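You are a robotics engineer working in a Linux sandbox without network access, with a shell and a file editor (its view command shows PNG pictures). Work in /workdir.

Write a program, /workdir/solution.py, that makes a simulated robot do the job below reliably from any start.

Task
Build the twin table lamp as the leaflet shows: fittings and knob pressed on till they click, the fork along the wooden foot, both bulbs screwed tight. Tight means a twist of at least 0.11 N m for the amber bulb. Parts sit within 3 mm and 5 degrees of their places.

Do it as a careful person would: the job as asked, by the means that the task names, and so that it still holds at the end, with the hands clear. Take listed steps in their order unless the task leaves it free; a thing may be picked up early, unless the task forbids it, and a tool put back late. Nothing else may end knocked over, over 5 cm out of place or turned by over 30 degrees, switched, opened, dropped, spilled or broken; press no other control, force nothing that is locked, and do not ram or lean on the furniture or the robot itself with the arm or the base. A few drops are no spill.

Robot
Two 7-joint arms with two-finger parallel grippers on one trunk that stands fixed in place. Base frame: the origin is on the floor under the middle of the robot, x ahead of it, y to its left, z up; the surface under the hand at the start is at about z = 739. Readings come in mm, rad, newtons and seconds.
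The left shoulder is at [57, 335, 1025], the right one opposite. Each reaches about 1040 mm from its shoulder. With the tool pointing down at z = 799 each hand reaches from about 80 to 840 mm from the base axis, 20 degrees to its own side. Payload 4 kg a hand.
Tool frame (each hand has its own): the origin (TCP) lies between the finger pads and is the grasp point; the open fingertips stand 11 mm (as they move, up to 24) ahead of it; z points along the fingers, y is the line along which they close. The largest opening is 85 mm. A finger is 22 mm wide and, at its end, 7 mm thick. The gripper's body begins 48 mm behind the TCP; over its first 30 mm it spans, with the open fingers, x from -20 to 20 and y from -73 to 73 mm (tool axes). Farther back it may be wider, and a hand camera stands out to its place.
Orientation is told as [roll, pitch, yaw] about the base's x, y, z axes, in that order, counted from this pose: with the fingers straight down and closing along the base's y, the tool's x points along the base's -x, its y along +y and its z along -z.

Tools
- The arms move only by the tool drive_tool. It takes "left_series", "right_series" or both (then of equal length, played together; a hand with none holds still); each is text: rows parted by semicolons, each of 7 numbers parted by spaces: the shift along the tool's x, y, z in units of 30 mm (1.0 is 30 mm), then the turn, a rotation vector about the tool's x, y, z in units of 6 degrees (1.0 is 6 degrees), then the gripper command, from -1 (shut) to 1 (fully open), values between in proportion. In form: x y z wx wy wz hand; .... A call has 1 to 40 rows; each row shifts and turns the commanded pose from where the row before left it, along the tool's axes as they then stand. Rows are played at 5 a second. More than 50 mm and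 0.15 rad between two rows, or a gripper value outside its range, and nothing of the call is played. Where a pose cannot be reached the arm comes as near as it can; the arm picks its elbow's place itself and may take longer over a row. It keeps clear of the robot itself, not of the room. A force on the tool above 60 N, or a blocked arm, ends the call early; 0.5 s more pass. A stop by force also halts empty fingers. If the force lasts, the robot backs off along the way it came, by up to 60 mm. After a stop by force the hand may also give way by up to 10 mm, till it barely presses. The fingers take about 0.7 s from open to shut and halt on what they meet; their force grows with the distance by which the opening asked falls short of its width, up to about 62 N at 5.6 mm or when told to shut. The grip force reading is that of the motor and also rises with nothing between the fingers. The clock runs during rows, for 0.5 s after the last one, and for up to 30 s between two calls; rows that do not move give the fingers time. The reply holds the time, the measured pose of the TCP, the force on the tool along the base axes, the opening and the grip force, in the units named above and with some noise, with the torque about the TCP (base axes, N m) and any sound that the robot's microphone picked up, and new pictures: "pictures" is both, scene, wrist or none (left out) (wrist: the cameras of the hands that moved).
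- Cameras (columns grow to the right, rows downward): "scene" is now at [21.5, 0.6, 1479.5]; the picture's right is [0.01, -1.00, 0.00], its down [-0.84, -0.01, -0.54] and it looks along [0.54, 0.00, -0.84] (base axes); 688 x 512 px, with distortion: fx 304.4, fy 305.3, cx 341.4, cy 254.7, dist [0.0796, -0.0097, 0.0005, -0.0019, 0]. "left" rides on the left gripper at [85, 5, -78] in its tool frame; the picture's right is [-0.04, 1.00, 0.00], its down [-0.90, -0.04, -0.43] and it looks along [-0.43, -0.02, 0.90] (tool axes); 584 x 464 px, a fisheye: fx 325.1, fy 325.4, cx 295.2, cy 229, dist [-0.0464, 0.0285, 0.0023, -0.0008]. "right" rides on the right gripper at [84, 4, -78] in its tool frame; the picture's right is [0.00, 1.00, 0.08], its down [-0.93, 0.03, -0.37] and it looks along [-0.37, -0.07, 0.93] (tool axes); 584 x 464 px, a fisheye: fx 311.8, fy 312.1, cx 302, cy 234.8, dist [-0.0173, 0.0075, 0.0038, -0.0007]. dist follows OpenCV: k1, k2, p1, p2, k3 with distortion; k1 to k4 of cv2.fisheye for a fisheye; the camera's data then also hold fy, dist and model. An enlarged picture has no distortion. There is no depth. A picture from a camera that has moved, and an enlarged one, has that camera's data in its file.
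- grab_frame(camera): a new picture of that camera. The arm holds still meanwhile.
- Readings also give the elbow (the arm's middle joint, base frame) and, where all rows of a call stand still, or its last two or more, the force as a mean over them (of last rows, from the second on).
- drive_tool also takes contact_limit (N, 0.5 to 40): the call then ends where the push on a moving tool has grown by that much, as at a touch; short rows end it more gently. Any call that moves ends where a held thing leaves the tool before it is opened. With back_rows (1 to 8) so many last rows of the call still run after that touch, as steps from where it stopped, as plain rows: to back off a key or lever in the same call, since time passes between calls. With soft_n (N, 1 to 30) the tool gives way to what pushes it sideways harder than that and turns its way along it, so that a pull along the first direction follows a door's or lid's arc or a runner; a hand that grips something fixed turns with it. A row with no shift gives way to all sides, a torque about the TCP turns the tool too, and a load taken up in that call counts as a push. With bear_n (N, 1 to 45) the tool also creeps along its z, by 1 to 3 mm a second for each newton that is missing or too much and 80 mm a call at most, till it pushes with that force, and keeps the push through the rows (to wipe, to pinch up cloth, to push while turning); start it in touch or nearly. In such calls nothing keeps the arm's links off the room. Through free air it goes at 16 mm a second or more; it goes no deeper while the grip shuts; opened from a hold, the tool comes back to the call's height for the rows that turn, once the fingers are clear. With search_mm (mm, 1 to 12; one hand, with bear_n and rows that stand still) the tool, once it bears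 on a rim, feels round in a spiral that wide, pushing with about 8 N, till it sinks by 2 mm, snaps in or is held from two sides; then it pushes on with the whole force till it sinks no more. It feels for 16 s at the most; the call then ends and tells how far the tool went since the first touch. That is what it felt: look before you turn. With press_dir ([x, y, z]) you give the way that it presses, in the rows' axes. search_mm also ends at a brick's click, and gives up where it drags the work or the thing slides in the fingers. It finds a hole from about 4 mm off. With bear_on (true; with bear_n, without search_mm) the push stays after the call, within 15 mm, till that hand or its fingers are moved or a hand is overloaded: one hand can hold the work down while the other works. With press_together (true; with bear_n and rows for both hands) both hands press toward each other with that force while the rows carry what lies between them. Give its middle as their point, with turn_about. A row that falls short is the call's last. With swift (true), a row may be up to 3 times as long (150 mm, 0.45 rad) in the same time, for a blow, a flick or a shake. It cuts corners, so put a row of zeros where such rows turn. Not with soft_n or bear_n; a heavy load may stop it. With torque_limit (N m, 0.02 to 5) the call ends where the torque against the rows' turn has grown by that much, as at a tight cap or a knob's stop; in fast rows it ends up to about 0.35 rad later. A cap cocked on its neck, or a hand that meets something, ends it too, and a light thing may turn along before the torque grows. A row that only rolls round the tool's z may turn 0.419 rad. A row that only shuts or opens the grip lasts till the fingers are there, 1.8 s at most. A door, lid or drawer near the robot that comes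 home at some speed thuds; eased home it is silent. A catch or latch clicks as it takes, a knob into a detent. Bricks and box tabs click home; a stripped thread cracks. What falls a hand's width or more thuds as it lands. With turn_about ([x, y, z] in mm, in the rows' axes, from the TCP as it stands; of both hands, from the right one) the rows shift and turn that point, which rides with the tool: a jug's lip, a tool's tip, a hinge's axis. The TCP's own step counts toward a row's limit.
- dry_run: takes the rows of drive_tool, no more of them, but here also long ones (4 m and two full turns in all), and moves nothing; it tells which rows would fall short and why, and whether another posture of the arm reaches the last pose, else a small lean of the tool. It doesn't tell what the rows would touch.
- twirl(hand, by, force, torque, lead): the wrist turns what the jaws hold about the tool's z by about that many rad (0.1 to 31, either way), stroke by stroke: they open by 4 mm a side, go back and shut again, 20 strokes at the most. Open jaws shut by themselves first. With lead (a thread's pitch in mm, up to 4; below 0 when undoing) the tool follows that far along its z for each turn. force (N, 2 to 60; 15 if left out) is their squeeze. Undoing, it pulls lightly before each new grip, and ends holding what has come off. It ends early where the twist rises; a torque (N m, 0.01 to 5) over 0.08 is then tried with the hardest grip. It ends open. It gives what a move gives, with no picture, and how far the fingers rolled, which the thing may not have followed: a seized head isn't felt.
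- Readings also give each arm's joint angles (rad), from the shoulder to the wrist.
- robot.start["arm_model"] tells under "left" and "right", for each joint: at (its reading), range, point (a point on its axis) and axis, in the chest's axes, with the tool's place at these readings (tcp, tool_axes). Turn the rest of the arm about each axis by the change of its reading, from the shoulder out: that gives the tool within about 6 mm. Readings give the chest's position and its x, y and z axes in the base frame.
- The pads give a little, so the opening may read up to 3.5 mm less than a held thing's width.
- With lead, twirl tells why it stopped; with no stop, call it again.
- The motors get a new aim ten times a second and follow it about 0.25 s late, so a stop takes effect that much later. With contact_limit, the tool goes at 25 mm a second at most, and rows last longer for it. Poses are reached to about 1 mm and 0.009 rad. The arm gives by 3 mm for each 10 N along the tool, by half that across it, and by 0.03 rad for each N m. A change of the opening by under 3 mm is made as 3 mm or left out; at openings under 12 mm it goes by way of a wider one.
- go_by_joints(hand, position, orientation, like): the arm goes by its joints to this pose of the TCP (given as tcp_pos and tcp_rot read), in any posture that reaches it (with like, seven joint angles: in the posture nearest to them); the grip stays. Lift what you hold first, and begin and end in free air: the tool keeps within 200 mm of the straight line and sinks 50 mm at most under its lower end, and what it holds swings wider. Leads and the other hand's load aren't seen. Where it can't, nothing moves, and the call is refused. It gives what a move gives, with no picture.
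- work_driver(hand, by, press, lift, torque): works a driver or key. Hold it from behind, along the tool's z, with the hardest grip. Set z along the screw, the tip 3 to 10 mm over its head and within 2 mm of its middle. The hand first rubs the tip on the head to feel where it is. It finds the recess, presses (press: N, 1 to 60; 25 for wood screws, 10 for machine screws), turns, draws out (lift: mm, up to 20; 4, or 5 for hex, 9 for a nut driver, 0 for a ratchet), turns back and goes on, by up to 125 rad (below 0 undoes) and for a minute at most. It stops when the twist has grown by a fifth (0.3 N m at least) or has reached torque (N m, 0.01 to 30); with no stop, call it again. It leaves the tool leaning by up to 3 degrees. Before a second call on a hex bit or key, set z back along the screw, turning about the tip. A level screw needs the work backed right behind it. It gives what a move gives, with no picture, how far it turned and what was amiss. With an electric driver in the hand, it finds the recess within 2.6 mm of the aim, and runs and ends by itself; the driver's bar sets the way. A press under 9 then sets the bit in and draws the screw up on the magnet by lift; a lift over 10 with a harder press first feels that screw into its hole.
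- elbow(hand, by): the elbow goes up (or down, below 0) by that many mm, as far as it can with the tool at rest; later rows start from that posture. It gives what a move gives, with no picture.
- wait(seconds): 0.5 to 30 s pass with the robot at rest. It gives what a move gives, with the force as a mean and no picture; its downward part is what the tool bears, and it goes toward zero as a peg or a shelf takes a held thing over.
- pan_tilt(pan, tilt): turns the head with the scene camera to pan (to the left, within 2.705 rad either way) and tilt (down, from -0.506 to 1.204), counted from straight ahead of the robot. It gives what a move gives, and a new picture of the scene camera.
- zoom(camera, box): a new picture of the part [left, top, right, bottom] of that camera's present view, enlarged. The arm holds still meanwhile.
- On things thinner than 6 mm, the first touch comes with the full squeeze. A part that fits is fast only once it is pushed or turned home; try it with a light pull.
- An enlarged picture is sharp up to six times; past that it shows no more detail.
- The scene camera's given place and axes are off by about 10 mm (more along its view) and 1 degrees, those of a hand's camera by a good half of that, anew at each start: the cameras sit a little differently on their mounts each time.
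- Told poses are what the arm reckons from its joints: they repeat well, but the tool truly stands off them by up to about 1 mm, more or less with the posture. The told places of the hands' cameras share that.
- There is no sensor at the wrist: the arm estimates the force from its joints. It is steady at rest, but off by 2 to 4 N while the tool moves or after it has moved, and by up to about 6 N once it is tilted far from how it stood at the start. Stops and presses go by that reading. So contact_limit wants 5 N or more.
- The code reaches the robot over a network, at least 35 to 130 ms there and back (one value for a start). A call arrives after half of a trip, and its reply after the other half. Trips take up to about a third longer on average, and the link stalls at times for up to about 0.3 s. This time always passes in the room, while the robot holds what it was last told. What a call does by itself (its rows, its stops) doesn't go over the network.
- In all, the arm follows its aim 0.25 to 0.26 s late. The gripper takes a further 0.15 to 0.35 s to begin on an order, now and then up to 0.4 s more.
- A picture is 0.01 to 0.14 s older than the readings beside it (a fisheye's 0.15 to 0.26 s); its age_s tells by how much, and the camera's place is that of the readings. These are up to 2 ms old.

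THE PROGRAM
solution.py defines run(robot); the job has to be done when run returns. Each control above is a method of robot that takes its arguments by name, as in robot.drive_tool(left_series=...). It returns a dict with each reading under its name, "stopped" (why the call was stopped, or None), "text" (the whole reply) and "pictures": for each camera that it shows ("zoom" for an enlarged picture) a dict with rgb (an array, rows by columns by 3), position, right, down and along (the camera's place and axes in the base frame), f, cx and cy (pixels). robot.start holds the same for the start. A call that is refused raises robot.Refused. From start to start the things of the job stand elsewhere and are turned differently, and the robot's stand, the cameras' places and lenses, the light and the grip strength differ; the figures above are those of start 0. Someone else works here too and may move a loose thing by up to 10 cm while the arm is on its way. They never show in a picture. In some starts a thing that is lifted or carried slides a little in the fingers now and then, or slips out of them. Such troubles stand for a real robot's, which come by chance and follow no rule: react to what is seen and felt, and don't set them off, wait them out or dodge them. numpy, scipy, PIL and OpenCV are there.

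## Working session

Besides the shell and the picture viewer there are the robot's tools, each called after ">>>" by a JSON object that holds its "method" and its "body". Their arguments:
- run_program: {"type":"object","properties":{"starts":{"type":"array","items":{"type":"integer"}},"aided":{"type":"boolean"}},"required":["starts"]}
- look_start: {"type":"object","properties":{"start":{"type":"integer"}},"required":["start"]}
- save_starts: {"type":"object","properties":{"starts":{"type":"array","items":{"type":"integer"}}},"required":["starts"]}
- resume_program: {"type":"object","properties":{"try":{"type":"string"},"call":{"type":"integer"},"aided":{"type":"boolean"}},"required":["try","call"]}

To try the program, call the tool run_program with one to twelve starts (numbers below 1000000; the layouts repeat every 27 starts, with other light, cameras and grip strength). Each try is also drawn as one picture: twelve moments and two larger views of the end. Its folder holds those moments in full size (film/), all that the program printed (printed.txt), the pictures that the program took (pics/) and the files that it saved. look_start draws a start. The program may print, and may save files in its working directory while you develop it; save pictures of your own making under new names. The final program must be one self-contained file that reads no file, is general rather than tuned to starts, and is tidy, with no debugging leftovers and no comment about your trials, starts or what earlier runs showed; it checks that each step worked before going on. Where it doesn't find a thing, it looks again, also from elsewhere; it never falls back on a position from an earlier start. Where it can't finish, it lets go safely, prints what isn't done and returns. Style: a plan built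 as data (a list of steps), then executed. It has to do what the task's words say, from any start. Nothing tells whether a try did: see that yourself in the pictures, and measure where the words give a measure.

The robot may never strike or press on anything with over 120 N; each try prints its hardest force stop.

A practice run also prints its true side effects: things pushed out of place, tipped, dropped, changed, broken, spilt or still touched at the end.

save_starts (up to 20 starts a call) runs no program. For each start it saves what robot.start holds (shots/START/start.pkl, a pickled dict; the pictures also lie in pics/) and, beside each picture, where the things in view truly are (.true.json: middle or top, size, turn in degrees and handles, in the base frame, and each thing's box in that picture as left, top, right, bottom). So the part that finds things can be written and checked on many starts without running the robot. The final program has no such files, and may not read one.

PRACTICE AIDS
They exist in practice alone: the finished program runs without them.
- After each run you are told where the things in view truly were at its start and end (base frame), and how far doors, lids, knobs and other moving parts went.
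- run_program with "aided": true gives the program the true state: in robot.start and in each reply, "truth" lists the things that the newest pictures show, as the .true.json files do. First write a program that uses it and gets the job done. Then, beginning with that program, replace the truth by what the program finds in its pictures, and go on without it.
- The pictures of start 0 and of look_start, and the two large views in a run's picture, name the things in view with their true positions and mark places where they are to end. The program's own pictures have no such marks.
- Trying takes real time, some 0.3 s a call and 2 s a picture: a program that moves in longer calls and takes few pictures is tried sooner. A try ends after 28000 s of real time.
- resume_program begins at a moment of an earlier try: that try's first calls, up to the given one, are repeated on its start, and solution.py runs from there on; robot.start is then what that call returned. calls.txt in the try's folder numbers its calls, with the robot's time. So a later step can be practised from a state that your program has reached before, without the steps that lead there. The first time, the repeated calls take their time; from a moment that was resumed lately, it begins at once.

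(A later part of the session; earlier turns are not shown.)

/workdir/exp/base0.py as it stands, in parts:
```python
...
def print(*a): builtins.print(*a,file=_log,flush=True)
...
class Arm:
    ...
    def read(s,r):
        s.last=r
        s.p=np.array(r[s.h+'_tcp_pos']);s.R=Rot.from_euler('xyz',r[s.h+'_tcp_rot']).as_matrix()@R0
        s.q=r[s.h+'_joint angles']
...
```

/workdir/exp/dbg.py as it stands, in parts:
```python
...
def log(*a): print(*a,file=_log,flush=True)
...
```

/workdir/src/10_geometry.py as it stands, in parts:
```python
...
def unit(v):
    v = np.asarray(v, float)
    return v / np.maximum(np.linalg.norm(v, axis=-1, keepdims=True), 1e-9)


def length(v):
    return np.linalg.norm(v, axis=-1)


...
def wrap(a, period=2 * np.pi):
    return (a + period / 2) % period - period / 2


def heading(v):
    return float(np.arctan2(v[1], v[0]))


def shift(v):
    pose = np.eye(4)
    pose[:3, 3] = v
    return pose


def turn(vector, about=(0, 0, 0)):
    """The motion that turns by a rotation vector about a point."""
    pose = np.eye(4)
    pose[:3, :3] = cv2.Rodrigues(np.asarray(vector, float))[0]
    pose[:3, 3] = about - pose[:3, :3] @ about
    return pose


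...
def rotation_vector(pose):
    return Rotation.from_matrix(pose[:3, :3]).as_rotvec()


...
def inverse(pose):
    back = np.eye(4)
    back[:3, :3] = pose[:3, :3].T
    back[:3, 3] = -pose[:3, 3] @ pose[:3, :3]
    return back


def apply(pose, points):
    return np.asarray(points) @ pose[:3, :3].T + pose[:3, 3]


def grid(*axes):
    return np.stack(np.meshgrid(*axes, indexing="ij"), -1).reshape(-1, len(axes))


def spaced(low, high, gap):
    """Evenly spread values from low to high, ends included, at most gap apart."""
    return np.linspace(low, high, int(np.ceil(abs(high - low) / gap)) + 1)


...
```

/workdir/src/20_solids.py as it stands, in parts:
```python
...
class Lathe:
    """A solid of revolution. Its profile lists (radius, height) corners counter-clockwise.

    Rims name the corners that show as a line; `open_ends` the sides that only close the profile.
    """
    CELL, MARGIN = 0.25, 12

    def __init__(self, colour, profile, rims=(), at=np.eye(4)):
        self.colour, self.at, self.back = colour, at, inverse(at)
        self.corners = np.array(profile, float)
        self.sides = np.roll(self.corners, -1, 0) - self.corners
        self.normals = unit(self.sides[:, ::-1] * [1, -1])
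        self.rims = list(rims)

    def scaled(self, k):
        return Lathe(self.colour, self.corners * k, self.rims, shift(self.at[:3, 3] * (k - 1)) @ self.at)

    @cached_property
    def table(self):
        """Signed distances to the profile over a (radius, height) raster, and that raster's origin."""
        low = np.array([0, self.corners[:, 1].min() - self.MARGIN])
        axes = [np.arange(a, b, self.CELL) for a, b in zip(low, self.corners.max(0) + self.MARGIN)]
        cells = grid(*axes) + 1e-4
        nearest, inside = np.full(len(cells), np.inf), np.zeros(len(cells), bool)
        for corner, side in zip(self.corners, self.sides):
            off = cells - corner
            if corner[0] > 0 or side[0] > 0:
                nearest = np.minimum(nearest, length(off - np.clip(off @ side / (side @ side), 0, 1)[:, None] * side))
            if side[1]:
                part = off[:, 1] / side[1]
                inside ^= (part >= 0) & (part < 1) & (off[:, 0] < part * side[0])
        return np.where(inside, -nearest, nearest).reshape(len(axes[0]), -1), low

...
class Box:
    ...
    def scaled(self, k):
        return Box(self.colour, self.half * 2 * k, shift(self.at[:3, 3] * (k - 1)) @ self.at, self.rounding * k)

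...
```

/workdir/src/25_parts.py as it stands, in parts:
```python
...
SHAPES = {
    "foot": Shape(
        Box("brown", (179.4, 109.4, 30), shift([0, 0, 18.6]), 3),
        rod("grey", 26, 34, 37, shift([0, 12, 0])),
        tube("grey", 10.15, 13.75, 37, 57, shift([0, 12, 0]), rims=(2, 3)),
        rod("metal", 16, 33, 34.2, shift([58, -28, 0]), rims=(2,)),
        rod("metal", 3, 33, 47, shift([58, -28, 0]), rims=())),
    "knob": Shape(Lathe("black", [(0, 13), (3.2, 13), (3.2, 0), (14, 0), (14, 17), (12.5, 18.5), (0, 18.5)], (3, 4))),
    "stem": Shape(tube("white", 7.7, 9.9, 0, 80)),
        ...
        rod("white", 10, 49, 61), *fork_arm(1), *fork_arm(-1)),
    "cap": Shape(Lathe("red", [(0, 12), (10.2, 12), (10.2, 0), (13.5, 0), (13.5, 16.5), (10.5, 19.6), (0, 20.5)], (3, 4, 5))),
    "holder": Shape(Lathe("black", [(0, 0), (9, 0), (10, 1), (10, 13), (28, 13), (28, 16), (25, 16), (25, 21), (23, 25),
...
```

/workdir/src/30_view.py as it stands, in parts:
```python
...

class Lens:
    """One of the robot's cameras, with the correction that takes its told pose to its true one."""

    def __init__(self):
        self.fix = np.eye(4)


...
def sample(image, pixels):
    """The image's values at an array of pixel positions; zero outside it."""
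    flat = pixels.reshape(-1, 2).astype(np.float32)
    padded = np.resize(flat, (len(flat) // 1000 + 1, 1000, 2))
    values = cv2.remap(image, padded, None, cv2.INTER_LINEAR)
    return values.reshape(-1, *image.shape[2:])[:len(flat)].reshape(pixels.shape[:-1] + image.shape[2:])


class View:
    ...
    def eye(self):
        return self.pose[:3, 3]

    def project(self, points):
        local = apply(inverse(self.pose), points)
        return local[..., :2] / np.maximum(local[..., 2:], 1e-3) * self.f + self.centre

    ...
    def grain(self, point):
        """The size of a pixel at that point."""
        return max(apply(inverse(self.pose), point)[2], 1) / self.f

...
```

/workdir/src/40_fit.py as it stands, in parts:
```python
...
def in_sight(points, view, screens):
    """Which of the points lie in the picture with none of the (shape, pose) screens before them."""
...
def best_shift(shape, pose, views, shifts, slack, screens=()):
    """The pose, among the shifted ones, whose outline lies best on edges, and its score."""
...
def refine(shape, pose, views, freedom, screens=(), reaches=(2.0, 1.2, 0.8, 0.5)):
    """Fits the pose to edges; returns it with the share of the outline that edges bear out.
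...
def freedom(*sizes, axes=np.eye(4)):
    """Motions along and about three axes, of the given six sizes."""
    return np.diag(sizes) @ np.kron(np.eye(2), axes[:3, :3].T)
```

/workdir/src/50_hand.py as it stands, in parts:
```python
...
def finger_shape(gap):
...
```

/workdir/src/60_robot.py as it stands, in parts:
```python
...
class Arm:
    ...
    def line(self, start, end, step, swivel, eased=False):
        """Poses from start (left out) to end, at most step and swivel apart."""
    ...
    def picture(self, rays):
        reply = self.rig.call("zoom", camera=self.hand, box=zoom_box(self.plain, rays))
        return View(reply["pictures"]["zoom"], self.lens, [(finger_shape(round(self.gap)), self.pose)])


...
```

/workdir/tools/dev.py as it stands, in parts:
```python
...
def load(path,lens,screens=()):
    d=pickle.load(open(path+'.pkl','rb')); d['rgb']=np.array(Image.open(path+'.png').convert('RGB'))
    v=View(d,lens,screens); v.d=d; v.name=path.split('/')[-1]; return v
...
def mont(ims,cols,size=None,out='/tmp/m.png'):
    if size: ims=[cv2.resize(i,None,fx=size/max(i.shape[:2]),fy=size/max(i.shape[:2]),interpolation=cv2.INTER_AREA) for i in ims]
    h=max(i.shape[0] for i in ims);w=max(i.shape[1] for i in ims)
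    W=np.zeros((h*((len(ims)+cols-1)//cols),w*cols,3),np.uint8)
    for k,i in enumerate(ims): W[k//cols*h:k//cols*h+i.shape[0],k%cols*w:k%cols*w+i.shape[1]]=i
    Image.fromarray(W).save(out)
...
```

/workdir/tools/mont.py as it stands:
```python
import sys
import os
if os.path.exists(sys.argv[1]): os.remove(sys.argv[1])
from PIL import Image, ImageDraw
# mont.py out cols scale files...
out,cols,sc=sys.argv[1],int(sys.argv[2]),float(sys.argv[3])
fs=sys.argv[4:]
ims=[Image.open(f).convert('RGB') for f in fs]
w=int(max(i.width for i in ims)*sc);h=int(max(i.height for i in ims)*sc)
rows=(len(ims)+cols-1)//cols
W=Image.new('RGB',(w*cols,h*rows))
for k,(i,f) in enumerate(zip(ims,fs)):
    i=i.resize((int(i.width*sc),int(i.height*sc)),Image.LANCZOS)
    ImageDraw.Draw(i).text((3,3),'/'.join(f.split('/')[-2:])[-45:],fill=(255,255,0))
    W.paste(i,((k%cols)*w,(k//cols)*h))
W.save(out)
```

View /tmp/m.png

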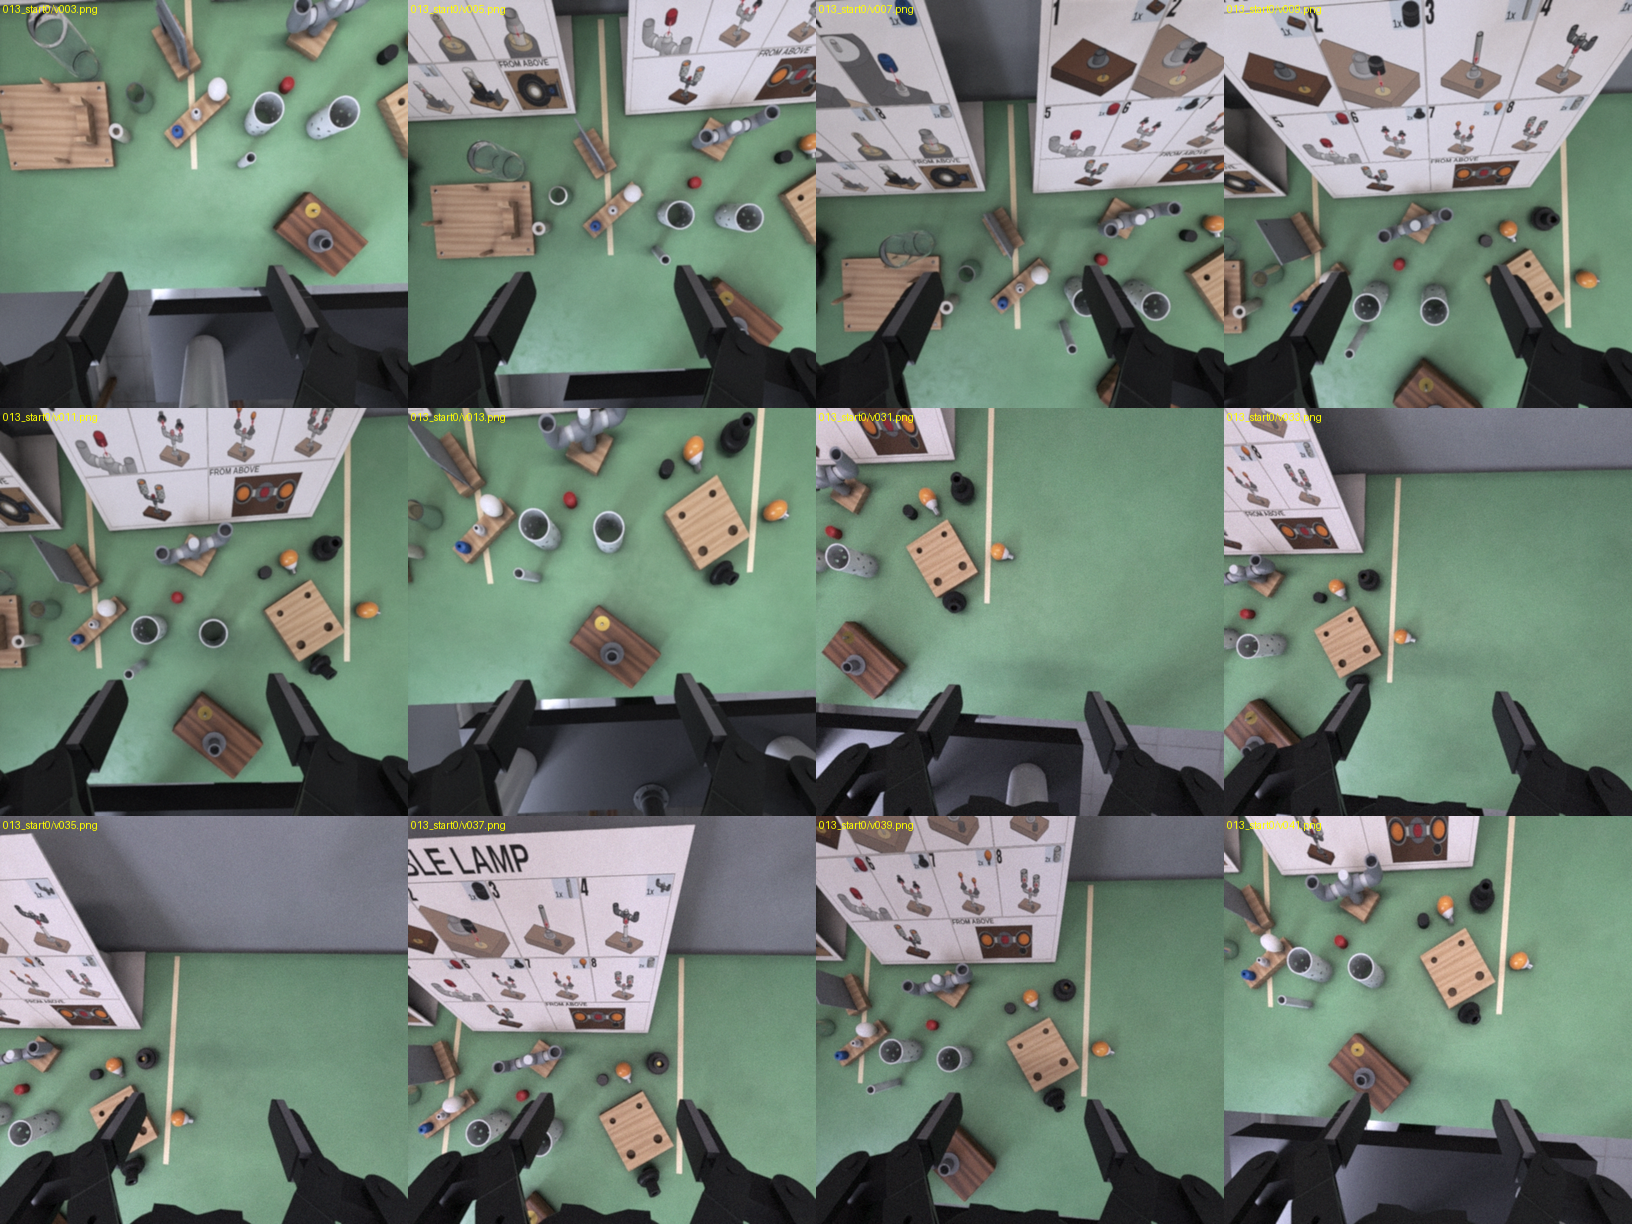

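```bash
cd /workdir && python3 tools/mont.py /tmp/m.png 4 0.7 $(for k in 1 2 3 31 5 6 7 8 9 10 11; do echo runs/013_start$k/v013.png; done) runs/013_start10/v041.png 2>&1 | tail -1
```

```text
(no output)
```

View /tmp/m.png

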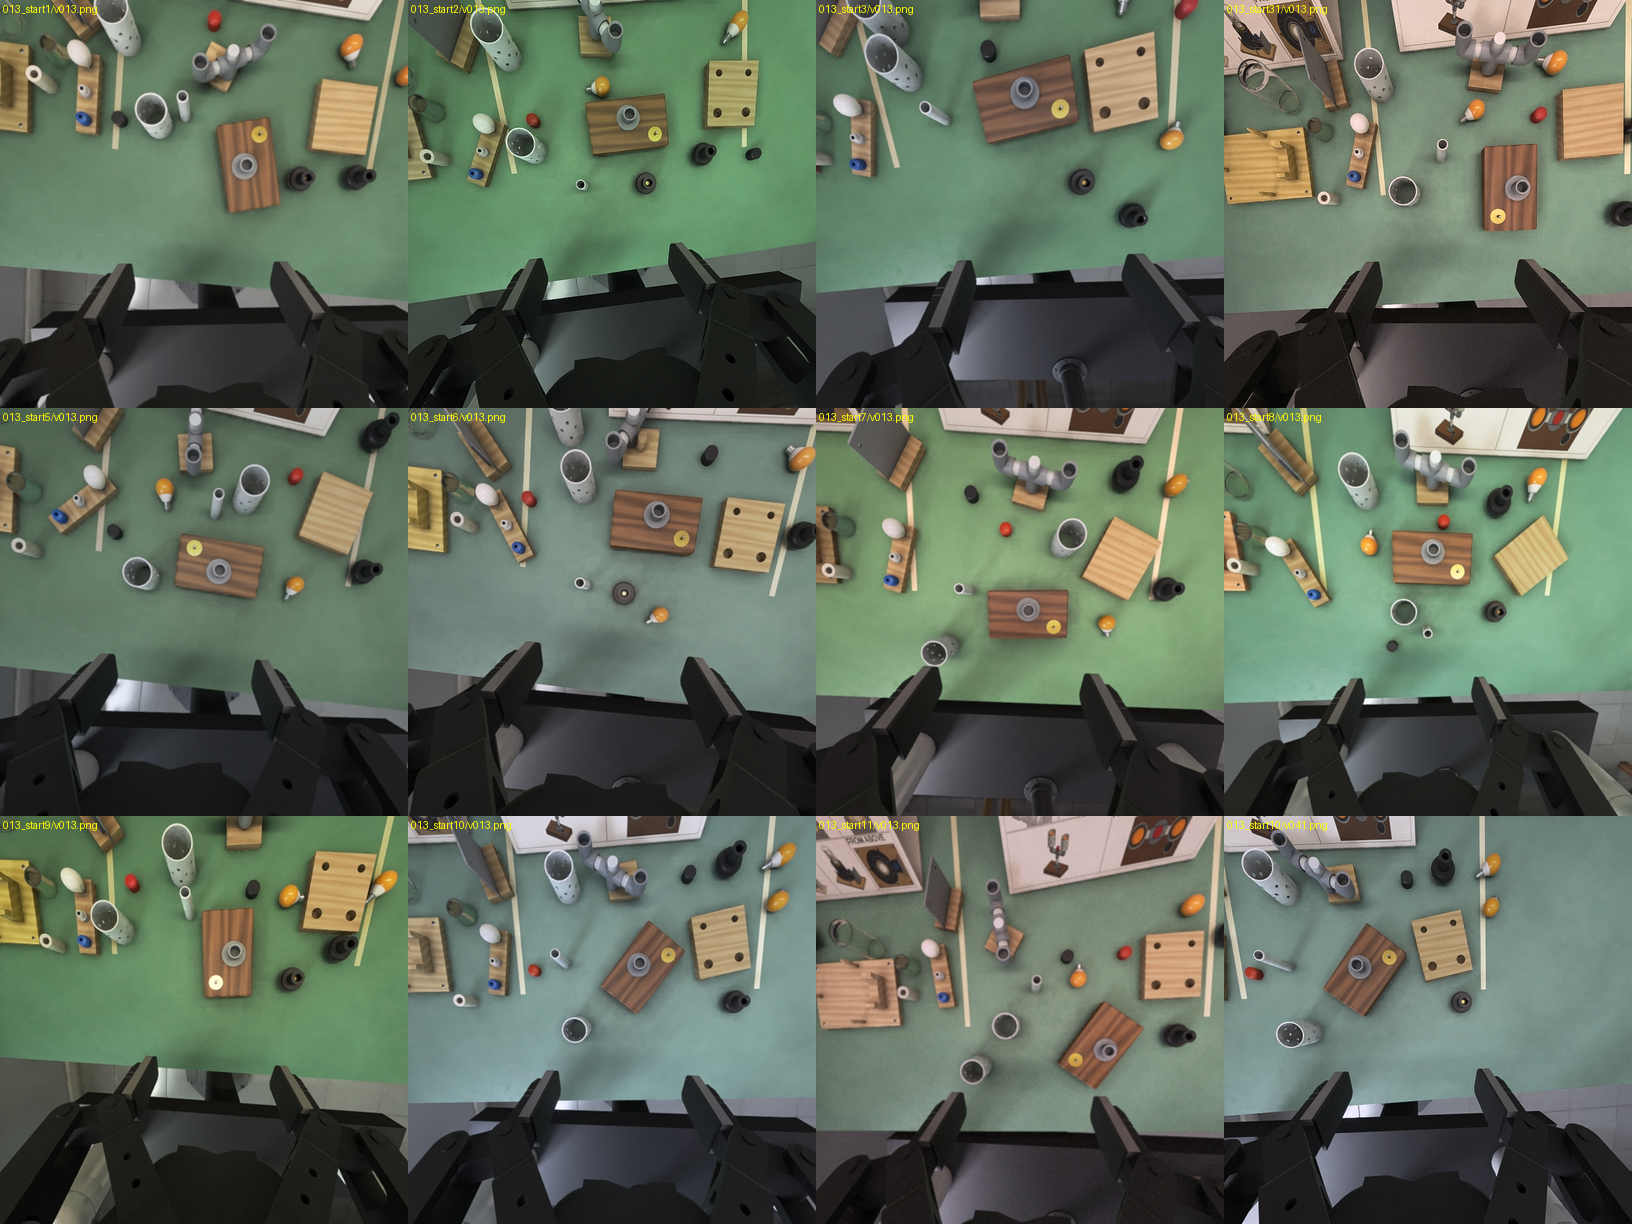

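```bash
cd /workdir && python3 - <<'E'
s=open('src/20_solids.py').read()
s=s.replace('''    Rims name the corners that show as a line; `open_ends` the sides that only close the profile.''','''    Rims are the numbers of those corners that show as a line.''')
open('src/20_solids.py','w').write(s)
E
cat >> tools/dev.py <<'E'
def survey_data(k,run='013'):
    d=f'/workdir/runs/{run}_start{k}';L={'left':Lens(),'right':Lens()};V=[]
    for f in sorted(glob.glob(d+'/v*.pkl')):
        p=pickle.load(open(f,'rb'));V.append(load(f[:-4],L[p['camera']],[(finger_shape(round(p['gap'])),p['tool'])]))
    T=pickle.load(open(d+'/truth.pkl','rb')) if os.path.exists(d+'/truth.pkl') else None
    return V,L,T
KIND={'wooden lamp foot':'foot','drilled pipe shade':'shade','black dimmer knob':'knob','white stem pipe':'stem','grey pipe fork':'fork','red end cap':'cap','black lamp holder':'holder','amber bulb':'bulb'}
STARTS=[0,1,2,3,31,5,6,7,8,9,10,11]
E
cat > exp/cal2.py <<'E'
exec(open('/workdir/tools/dev.py').read())
def calibrate(views, rough, guess):
    shape = SHAPES["foot"].scaled(guess)
    lenses = list({view.lens: 0 for view in views})
    sightings = []
    for view in views:
        skin = apply(rough, shape.skin(15)[0])
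        if in_sight(skin, view, []).mean() < 0.85: continue
        shifts = grid(spaced(-16, 16, 2), spaced(-16, 16, 2), [0]) + 0
        way = unit(apply(rough, shape.middle) - view.eye)
        shifts = np.vstack([shifts + way * d for d in (-20, -10, 0, 10, 20)])
        pose, s0 = max((best_shift(shape, rough @ turn(Z * a), [view], shifts, 2) for a in (-.05, 0, .05)), key=lambda f: f[1])
        pose, support = refine(shape, pose, [view], freedom(15, 15, 15, .03, .03, .05), reaches=(3, 2, 1.5, 1, 1))
        if support > 0.45: sightings.append((view, inverse(view.pose) @ pose, s0, support))
        else: print('  drop',view.name,s0,support)
    def unpack(x):
        fixes = {lens: shift(f[:3] * 5) @ turn(f[3:] * 0.01) for lens, f in zip(lenses, x[5:].reshape(-1, 6))}
        return shift(x[:3]) @ rough @ turn(Z * x[3] / 100), 1 + x[4] / 100, fixes
    def misfit(x):
        foot, growth, fixes = unpack(x)
        errors = []
        for view, seen, *_ in sightings:
            due = inverse(view.told @ fixes[view.lens]) @ foot
            ray = apply(seen, shape.middle) * growth
            off = apply(due, shape.middle * growth) - ray
            off -= DEPTH * unit(ray) * (off @ unit(ray))
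            errors += [off / (0.3 + 0.0015 * length(ray)), rotation_vector(due @ inverse(seen)) / ROT]
        return np.concatenate([*errors, x[5:]])
    r = least_squares(misfit, np.zeros(5 + 6 * len(lenses)), loss="soft_l1")
    foot, growth, fixes = unpack(r.x)
    for lens in lenses: lens.fix = fixes[lens]
    e=r.fun[:-12].reshape(-1,6)
    print('  n',len(sightings),'rms',np.sqrt((e**2).mean(0)),'sup',np.array([min(s[3] for s in sightings),np.median([s[3] for s in sightings])]),r.x[5:])
    return foot, guess * growth
DEPTH=.6;ROT=.006
out={}
for k in STARTS:
    V,L,T=survey_data(k);t=[t for t in T if 'foot' in t['name']][0];t0=time.time()
    rough=shift([t['centre'][0]+4,t['centre'][1]-4,739])@turn(Z*(np.radians(t['yaw'])+.03))
    foot,s=calibrate(V,rough,.97)
    print(k,foot[:3,3]-[*t['centre'][:2],t['foot_top_z'][0]],round(np.degrees(wrap(heading(foot[:3,0])-np.radians(t['yaw']))),1),round(s,3),round(t['size'][0]/180,3),round(time.time()-t0,1))
    out[k]=(foot,s,L['left'].fix,L['right'].fix)
pickle.dump(out,open('exp/cal.pkl','wb'))
E
OMP_NUM_THREADS=1 python3 exp/cal2.py
```

```text
  n 19 rms [0.63 0.74 0.74 1.26 1.95 1.22] sup [0.62 0.78] [ 0.4  -0.67  2.06 -0.59  0.24  0.44 -0.09 -0.01 -0.67 -0.18  1.01  0.54]
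0 [0.6  0.17 0.02] 0.1 0.934 0.939 5.6
  n 24 rms [0.58 0.52 0.79 1.75 2.03 0.94] sup [0.68 0.78] [-1.2   0.43 -0.93 -0.78 -0.14  0.17  0.39  0.74  1.3  -1.48  0.42  0.24]
1 [-0.44 -0.12  0.69] -0.4 0.962 0.961 7.0
  n 26 rms [0.93 0.59 1.54 2.03 1.62 0.72] sup [0.68 0.81] [-0.65  0.44  0.12 -1.27 -0.17 -0.53  0.42  0.66 -1.26  0.43 -0.31  0.28]
2 [-0.2  -0.67 -0.92] -0.2 0.945 0.939 7.4
  n 23 rms [0.5  0.58 1.03 1.61 1.11 0.89] sup [0.64 0.85] [-0.75 -0.96  1.65 -0.36  0.43  0.77 -0.47  0.95 -0.05 -0.82  1.4  -0.14]
3 [0.57 0.44 0.39] -0.3 0.952 0.95 6.2
  n 19 rms [0.58 0.53 1.15 1.94 1.71 0.86] sup [0.74 0.87] [-1.71  1.06  1.46 -0.44  0.21  0.41  1.1   0.39  0.52  0.42  0.01  1.22]
31 [-0.4   0.05  0.46] -0.5 0.999 1.0 5.3
  n 24 rms [0.9  0.63 1.44 1.97 2.18 1.12] sup [0.61 0.79] [ 0.02  0.92 -1.81 -1.1  -0.84  0.3  -0.73 -0.06 -0.09 -0.37  0.39 -1.25]
5 [-0.41 -0.   -0.86] -0.1 0.948 0.95 6.8
  n 24 rms [1.16 0.73 0.84 0.92 1.38 1.26] sup [0.69 0.9 ] [-0.96  1.03  1.46 -0.5  -0.07 -0.05  0.42 -0.16 -0.17 -0.85  0.56  1.04]
6 [ 1.01  0.13 -0.14] 0.1 0.938 0.933 6.4
  n 20 rms [0.69 0.63 0.61 1.52 1.13 0.78] sup [0.61 0.88] [-0.11  0.08  2.31 -0.72 -0.15 -0.78 -0.39 -0.74 -1.09  1.2   0.14  0.5 ]
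7 [-0.57 -0.01 -0.25] -0.1 0.965 0.967 5.7
  n 22 rms [0.61 0.43 1.   1.78 1.33 0.48] sup [0.63 0.84] [ 0.16 -1.63 -1.3   0.31  0.82  0.47  0.73 -0.04  1.3   0.11 -0.    0.25]
8 [-0.08  0.36 -0.29] -0.1 0.972 0.967 6.5
  n 24 rms [0.98 0.91 1.15 1.9  2.34 0.84] sup [0.61 0.79] [-1.52  0.5  -0.55  0.11 -0.57 -0.35 -1.15  0.24 -0.11  0.01  0.17  0.46]
9 [ 0.05 -0.77  0.5 ] 0.2 0.944 0.95 7.4
  n 23 rms [1.08 0.79 1.15 1.14 1.2  0.77] sup [0.46 0.86] [-0.86 -0.15 -0.04 -0.31  0.43  1.1   0.58  1.51 -0.38  0.25  0.14 -0.64]
10 [0.1  0.31 0.45] 0.3 0.931 0.933 6.7
  n 18 rms [0.76 0.52 0.96 1.62 0.58 0.44] sup [0.7  0.87] [ 0.28  0.13  0.87 -0.88 -0.74 -0.5   0.83 -0.81 -0.38  0.49 -0.2   0.83]
11 [0.17 0.42 0.48] 0.4 0.949 0.95 5.5
```

```bash
cd /workdir && cat >> tools/dev.py <<'E'
def calibrated(k):
    V,L,T=survey_data(k);foot,s,L['left'].fix,L['right'].fix=pickle.load(open('/workdir/exp/cal.pkl','rb'))[k]
    return V,T,foot,s
E
cat > exp/col1.py <<'E'
exec(open('/workdir/tools/dev.py').read())
out={};fits={}
for k in STARTS:
    V,T,foot,s=calibrated(k);S={n:v.scaled(s) for n,v in SHAPES.items()};items=[('foot',foot)];line=[]
    for t in T:
        kind=KIND.get(t['name'])
        if not kind or kind=='foot': continue
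        sh=S[kind];c=np.array(t['centre']);vs=sorted([v for v in V if in_sight(c[None],v,[])[0]],key=lambda v:v.grain(c))[:8]
        yaws=[np.radians(t['yaw'])] if t['tilt']<5 else np.arange(24)*np.pi/12
        P=[shift(c)@turn(Z*y)@turn(Y*np.radians(t['tilt']))@shift(-sh.middle) for y in yaws]
        p,_=max((best_shift(sh,p,vs,np.zeros((1,3)),1.5) for p in P),key=lambda f:f[1])
        p,sup=refine(sh,p,vs,freedom(3,3,3,0,0,.2),reaches=(2,1.5,1,1))
        items.append((kind,p));line.append(f"{kind[:3]}{np.round(apply(p,sh.middle)-c,1)}{sup:.2f}".replace('  ',' '))
    if k in (0,6,9): print(k,*line)
    fits[k]=items
    for v in V:
        scr=[(S[n],p) for n,p in items];rec={}
        G=grid(spaced(280,760,15),spaced(-450,450,15),[foot[2,3]]);G=G[in_sight(G,v,[])]
        rec['table']=np.median(sample(v.rgb,v.project(G)),0)[None]
        for n,p in items:
            P,N,C=S[n].skin(4);P=apply(p,P);N=N@p[:3,:3].T
            m=(N*unit(v.eye-P)).sum(1)>.55;P,C=P[m],C[m];m=in_sight(P,v,scr)
            for c in set(C[m]): rec[n+' '+c]=np.vstack([rec.get(n+' '+c,np.zeros((0,3))),sample(v.rgb,v.project(P[m&(C==c)]))])
        out[k,v.name,v.d['camera']]=rec
pickle.dump(out,open('exp/col.pkl','wb'));pickle.dump(fits,open('exp/fits.pkl','wb'))
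E
time OMP_NUM_THREADS=1 python3 exp/col1.py; python3 -c "import matplotlib; print(matplotlib.__version__)"
```

```text
0 sha[-3.1 -0.3 2.2]0.71 sha[-0.7 -0.1 0.5]0.65 kno[ 0.3 -1.1 -2.2]0.60 ste[-1. -1.2 0.9]0.65 for[ 0.3 -0.4 -2.4]0.51 cap[-0.3 0.4 -0.8]0.48 hol[-0.7 -0.1 -2. ]0.47 bul[-0.9 0.3 -1.8]0.60 hol[-0.1 0.3 -1.1]0.57 bul[-0.4 -0.1 0.3]0.53
6 sha[1.1 0.2 0.6]0.74 sha[ 0.5 1.2 -0. ]0.67 kno[1.6 0.2 0.8]0.74 ste[-0.5 1.2 -0.7]0.61 for[0.9 0.5 0.7]0.65 cap[-0.2 -0.2 1.1]0.51 hol[0.8 0.4 0.3]0.64 bul[ 0.5 -0.6 0.3]0.69 hol[ 0.4 -1.2 0. ]0.59 bul[ 0.1 -0.5 -0.2]0.57
9 sha[-0.5 -1.9 2.3]0.70 sha[0.1 0.7 0.9]0.75 kno[-0. -0.3 0.7]0.76 ste[-0.3 0.1 0.2]0.76 for[-0.8 -0.2 1.8]0.64 cap[ 0.1 1. -0.7]0.52 hol[-0.2 -0.1 0.7]0.71 bul[-0.3 0.9 0.1]0.70 hol[ 0.9 -0.8 0.3]0.58 bul[0.2 0.6 0.7]0.53
real	1m30.753s
user	1m30.398s
sys	0m0.608s
Traceback (most recent call last):
  File "<string>", line 1, in <module>
    import matplotlib; print(matplotlib.__version__)
    ^^^^^^^^^^^^^^^^^
ModuleNotFoundError: No module named 'matplotlib'
```

```bash
cd /workdir && cat > exp/col2.py <<'E'
exec(open('/workdir/tools/dev.py').read())
D=pickle.load(open('exp/col.pkl','rb'))
def f(c):
    t=np.log(c+12.);return np.stack([t[:,0]-t[:,1],t[:,2]-t[:,1],t.mean(1)],1)
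names=['foot brown','foot grey','foot metal','knob black','stem white','fork grey','fork white','cap red','holder black','bulb amber','bulb white','bulb metal','shade white']
print('table',*[np.median(np.vstack([f(r['table']) for (kk,n,c),r in D.items() if kk==k and c==cam]),0) for k in STARTS for cam in('left','right')])
print('table sd in start',np.max([np.std(np.vstack([f(r['table']) for (kk,n,c),r in D.items() if kk==k and c==cam]),0) for k in STARTS for cam in('left','right')],0))
for n in names:
    A=[];R=[];S=[]
    for k in STARTS:
        for cam in('left','right'):
            a=np.vstack([f(r[n]) for (kk,_,c),r in D.items() if kk==k and c==cam and n in r]+[np.zeros((0,3))]);b=np.vstack([f(r[n])-f(r['table']) for (kk,_,c),r in D.items() if kk==k and c==cam and n in r]+[np.zeros((0,3))])
            if len(a)>5:A.append(np.median(a,0));R.append(np.median(b,0));S.append(np.percentile(b,[10,90],0)-R[-1])
    print(f'{n:13}','abs',np.min(A,0),np.max(A,0),'rel',np.min(R,0),np.max(R,0),'spread',*np.median(S,0))
E
python3 exp/col2.py
```

```text
table [-0.24 -0.18  4.92] [-0.21 -0.16  4.97] [-0.2  -0.21  4.76] [-0.21 -0.2   4.64] [-0.33 -0.31  4.76] [-0.37 -0.27  4.8 ] [-0.24 -0.19  4.82] [-0.2  -0.22  4.8 ] [-0.11 -0.16  4.85] [-0.14 -0.12  4.92] [-0.17 -0.17  4.73] [-0.1  -0.22  4.71] [-0.12 -0.08  4.91] [-0.12 -0.06  4.92] [-0.18 -0.29  4.97] [-0.15 -0.31  4.97] [-0.26 -0.22  5.03] [-0.26 -0.22  5.02] [-0.27 -0.32  4.76] [-0.29 -0.31  4.77] [-0.16 -0.05  4.93] [-0.14 -0.05  4.95] [-0.09 -0.14  4.89] [-0.12 -0.1   4.91]
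table sd in start [0.03 0.02 0.07]
foot brown    abs [ 0.1  -0.37  4.51] [ 0.38 -0.09  4.78] rel [ 0.39 -0.14 -0.41] [ 0.57  0.07 -0.09] spread [-0.07 -0.06 -0.18] [0.04 0.06 0.15]
foot grey     abs [-0.12 -0.11  4.69] [0.1  0.09 5.05] rel [ 0.16  0.09 -0.24] [0.29 0.29 0.17] spread [-0.04 -0.04 -0.52] [0.06 0.02 0.18]
foot metal    abs [-0.04 -0.64  4.77] [ 0.24 -0.34  5.12] rel [ 0.24 -0.45 -0.2 ] [ 0.44 -0.18  0.3 ] spread [-0.08 -0.14 -0.29] [0.06 0.23 0.37]
knob black    abs [-0.16 -0.14  3.79] [0.08 0.04 4.35] rel [ 0.11  0.07 -1.  ] [ 0.26  0.25 -0.61] spread [-0.12 -0.12 -0.46] [0.06 0.05 0.29]
stem white    abs [-0.17 -0.13  4.74] [0.05 0.04 5.17] rel [ 0.09  0.05 -0.04] [0.24 0.24 0.41] spread [-0.05 -0.06 -0.47] [0.04 0.04 0.36]
fork grey     abs [-0.15 -0.1   4.58] [0.08 0.09 4.98] rel [ 0.12  0.09 -0.33] [0.24 0.31 0.08] spread [-0.04 -0.05 -0.43] [0.04 0.03 0.28]
fork white    abs [-0.13 -0.11  5.12] [0.09 0.07 5.48] rel [0.13 0.08 0.23] [0.26 0.29 0.66] spread [-0.04 -0.03 -0.34] [0.02 0.02 0.12]
cap red       abs [ 0.64 -0.37  4.23] [1.   0.06 4.57] rel [ 0.88 -0.15 -0.53] [ 1.29  0.22 -0.23] spread [-0.27 -0.06 -0.42] [0.14 0.06 0.22]
holder black  abs [-0.14 -0.13  3.8 ] [0.07 0.05 4.15] rel [ 0.12  0.06 -1.1 ] [ 0.28  0.26 -0.69] spread [-0.1  -0.09 -0.38] [0.05 0.05 0.36]
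bulb amber    abs [ 0.2  -1.1   4.73] [ 0.48 -0.43  4.96] rel [ 0.46 -0.79 -0.23] [ 0.66 -0.27  0.1 ] spread [-0.1  -0.08 -0.34] [0.06 0.21 0.2 ]
bulb white    abs [-0.11 -0.18  4.94] [0.14 0.03 5.41] rel [0.16 0.01 0.07] [0.32 0.2  0.54] spread [-0.05 -0.15 -0.42] [0.12 0.04 0.18]
bulb metal    abs [-0.18 -0.21  4.57] [0.05 0.03 5.05] rel [ 0.1   0.03 -0.25] [0.29 0.23 0.18] spread [-0.09 -0.09 -0.37] [0.05 0.05 0.45]
shade white   abs [-0.16 -0.14  4.77] [0.06 0.05 5.1 ] rel [ 0.11  0.06 -0.11] [0.23 0.25 0.35] spread [-0.05 -0.05 -0.57] [0.04 0.04 0.45]
```

```bash
cd /workdir && python3 - <<'E'
s=open('src/30_view.py').read()
s=s.replace('''class Lens:
    """One of the robot's cameras, with the correction that takes its told pose to its true one."""

    def __init__(self):
        self.fix = np.eye(4)
''','''# Ranges of redness and blueness (counted from the table's) and of brightness, all on a log scale.
PALE = [(0.05, 0.35), (0.0, 0.38), (4.2, 9)]
COLOURS = {
    "white": PALE, "grey": PALE, "metal": PALE,
    "black": [(0.02, 0.38), (-0.05, 0.38), (0, 4.45)],
    "red": [(0.7, 9), (-0.5, 0.5), (0, 9)],
    "amber": [(0.38, 0.8), (-9, -0.18), (4.2, 9)],
    "brown": [(0.32, 0.68), (-0.22, 0.15), (4.1, 5.0)],
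}


class Lens:
    """One of the robot's cameras, with the correction that takes its told pose to its true one."""

    def __init__(self):
        self.fix = np.eye(4)
        self.table_tint = np.zeros(2)
''')
s=s.replace('''    @cached_property
    def tone(self):''','''    def silhouette(self, things):
        """A mask of where the (shape, pose) pairs stand in the picture."""
        mask = np.zeros(self.rgb.shape[:2], np.uint8)
        for shape, pose in things:
            for corners in shape.corners:
                pixels = np.clip(self.project(apply(pose, corners)), -1e4, 1e4).round().astype(np.int32)
                cv2.fillConvexPoly(mask, cv2.convexHull(pixels), 1)
        return mask

    @cached_property
    def clear(self):
        """A mask of the pixels that the robot does not cover."""
        return 1 - cv2.dilate(self.silhouette(self.screens), np.ones((15, 15))).astype(np.float32)

    @cached_property
    def tint(self):
        """Redness, blueness and brightness of each pixel."""
        red, green, blue = cv2.split(np.log(cv2.GaussianBlur(self.rgb.astype(np.float32), (0, 0), 1) + 12))
        return np.dstack([red - green, blue - green, (red + green + blue) / 3])

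    def likeness(self, colour):
        """How well each pixel has the named colour, from 0 to 1."""
        tint = self.tint - np.float32([*self.lens.table_tint, 0])
        if colour == "table":
            margin = np.minimum(0.04 + 0.2 * length(self.lens.table_tint) - length(tint[..., :2]), tint[..., 2] - 3.9)
        else:
            low, high = np.float32(COLOURS[colour]).T
            margin = np.minimum(tint - low, high - tint).min(2)
        return np.clip(0.5 + margin / 0.05, 0, 1).astype(np.float32) * self.clear

    @cached_property
    def tone(self):''')
open('src/30_view.py','w').write(s)
s=open('src/20_solids.py').read()
s=s.replace('''    @cached_property
    def middle(self):''','''    @cached_property
    def corners(self):
        """For each solid, the corners of its convex hull."""
        skins = [apply(solid.at, solid.skin(5)[0]) for solid in self.solids]
        return [points[ConvexHull(points).vertices] for points in skins]

    @cached_property
    def middle(self):''')
open('src/20_solids.py','w').write(s)
s=open('src/25_parts.py').read()
s=s.replace("(0, 18.5)], (3, 4))","(0, 18.5)], (2, 3, 4))").replace("(0, 20.5)], (3, 4, 5))","(0, 20.5)], (2, 3, 4, 5))")
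open('src/25_parts.py','w').write(s)
E
cat > exp/hull1.py <<'E'
exec(open('/workdir/tools/dev.py').read())
CELL=5.0;CORNER=np.array([200.,-700.]);COUNT=(181,281,30)
def stack(views,images,table):
    total=np.zeros(COUNT,np.float32)
    for v,im in zip(views,images):
        K=np.array([[v.f,0,v.centre[0]],[0,v.f,v.centre[1]],[0,0,1]])@inverse(v.pose)[:3]
        for k in range(COUNT[2]):
            M=K@np.array([[0,CELL,CORNER[0]],[CELL,0,CORNER[1]],[0,0,table+CELL*(k+.5)],[0,0,1]])
            total[:,:,k]+=cv2.warpPerspective(im,M,COUNT[1::-1],flags=cv2.INTER_LINEAR|cv2.WARP_INVERSE_MAP)
    return total
ims=[];ms=[]
for k in [0,31,6,10,11,3]:
    V,T,foot,s=calibrated(k);t0=time.time()
    G=grid(spaced(280,760,15),spaced(-450,450,15),[foot[2,3]])
    for L in {v.lens for v in V}:
        L.table_tint=np.median(np.vstack([sample(v.tint,v.project(G[in_sight(G,v,[])])) for v in V if v.lens is L]),0)[:2]
    seen=stack(V,[v.clear for v in V],foot[2,3]);free=stack(V,[v.likeness('table') for v in V],foot[2,3])
    occ=free<.6+.08*seen
    h=np.cumprod(occ,2).sum(2)*CELL;print(k,time.time()-t0)
    im=cv2.applyColorMap((h*1.7).astype(np.uint8),cv2.COLORMAP_TURBO)[::-1,::-1,::-1];ims.append(cv2.resize(im,None,fx=2,fy=2,interpolation=cv2.INTER_NEAREST))
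    v=V[1];ms.append(cv2.resize((v.rgb*(1-v.likeness('table'))[...,None]+v.likeness('table')[...,None]*np.array([0,0,255])).astype(np.uint8)[20:396],(562,362),interpolation=cv2.INTER_AREA))
mont(ims[:3]+ms[:3]+ims[3:]+ms[3:],3)
E
time OMP_NUM_THREADS=1 python3 exp/hull1.py
```

```text
0 1.5883872509002686
31 1.637117862701416
6 1.5767183303833008
10 1.6694672107696533
11 1.5762908458709717
3 1.6318652629852295
real	0m12.474s
user	0m12.115s
sys	0m0.296s
```

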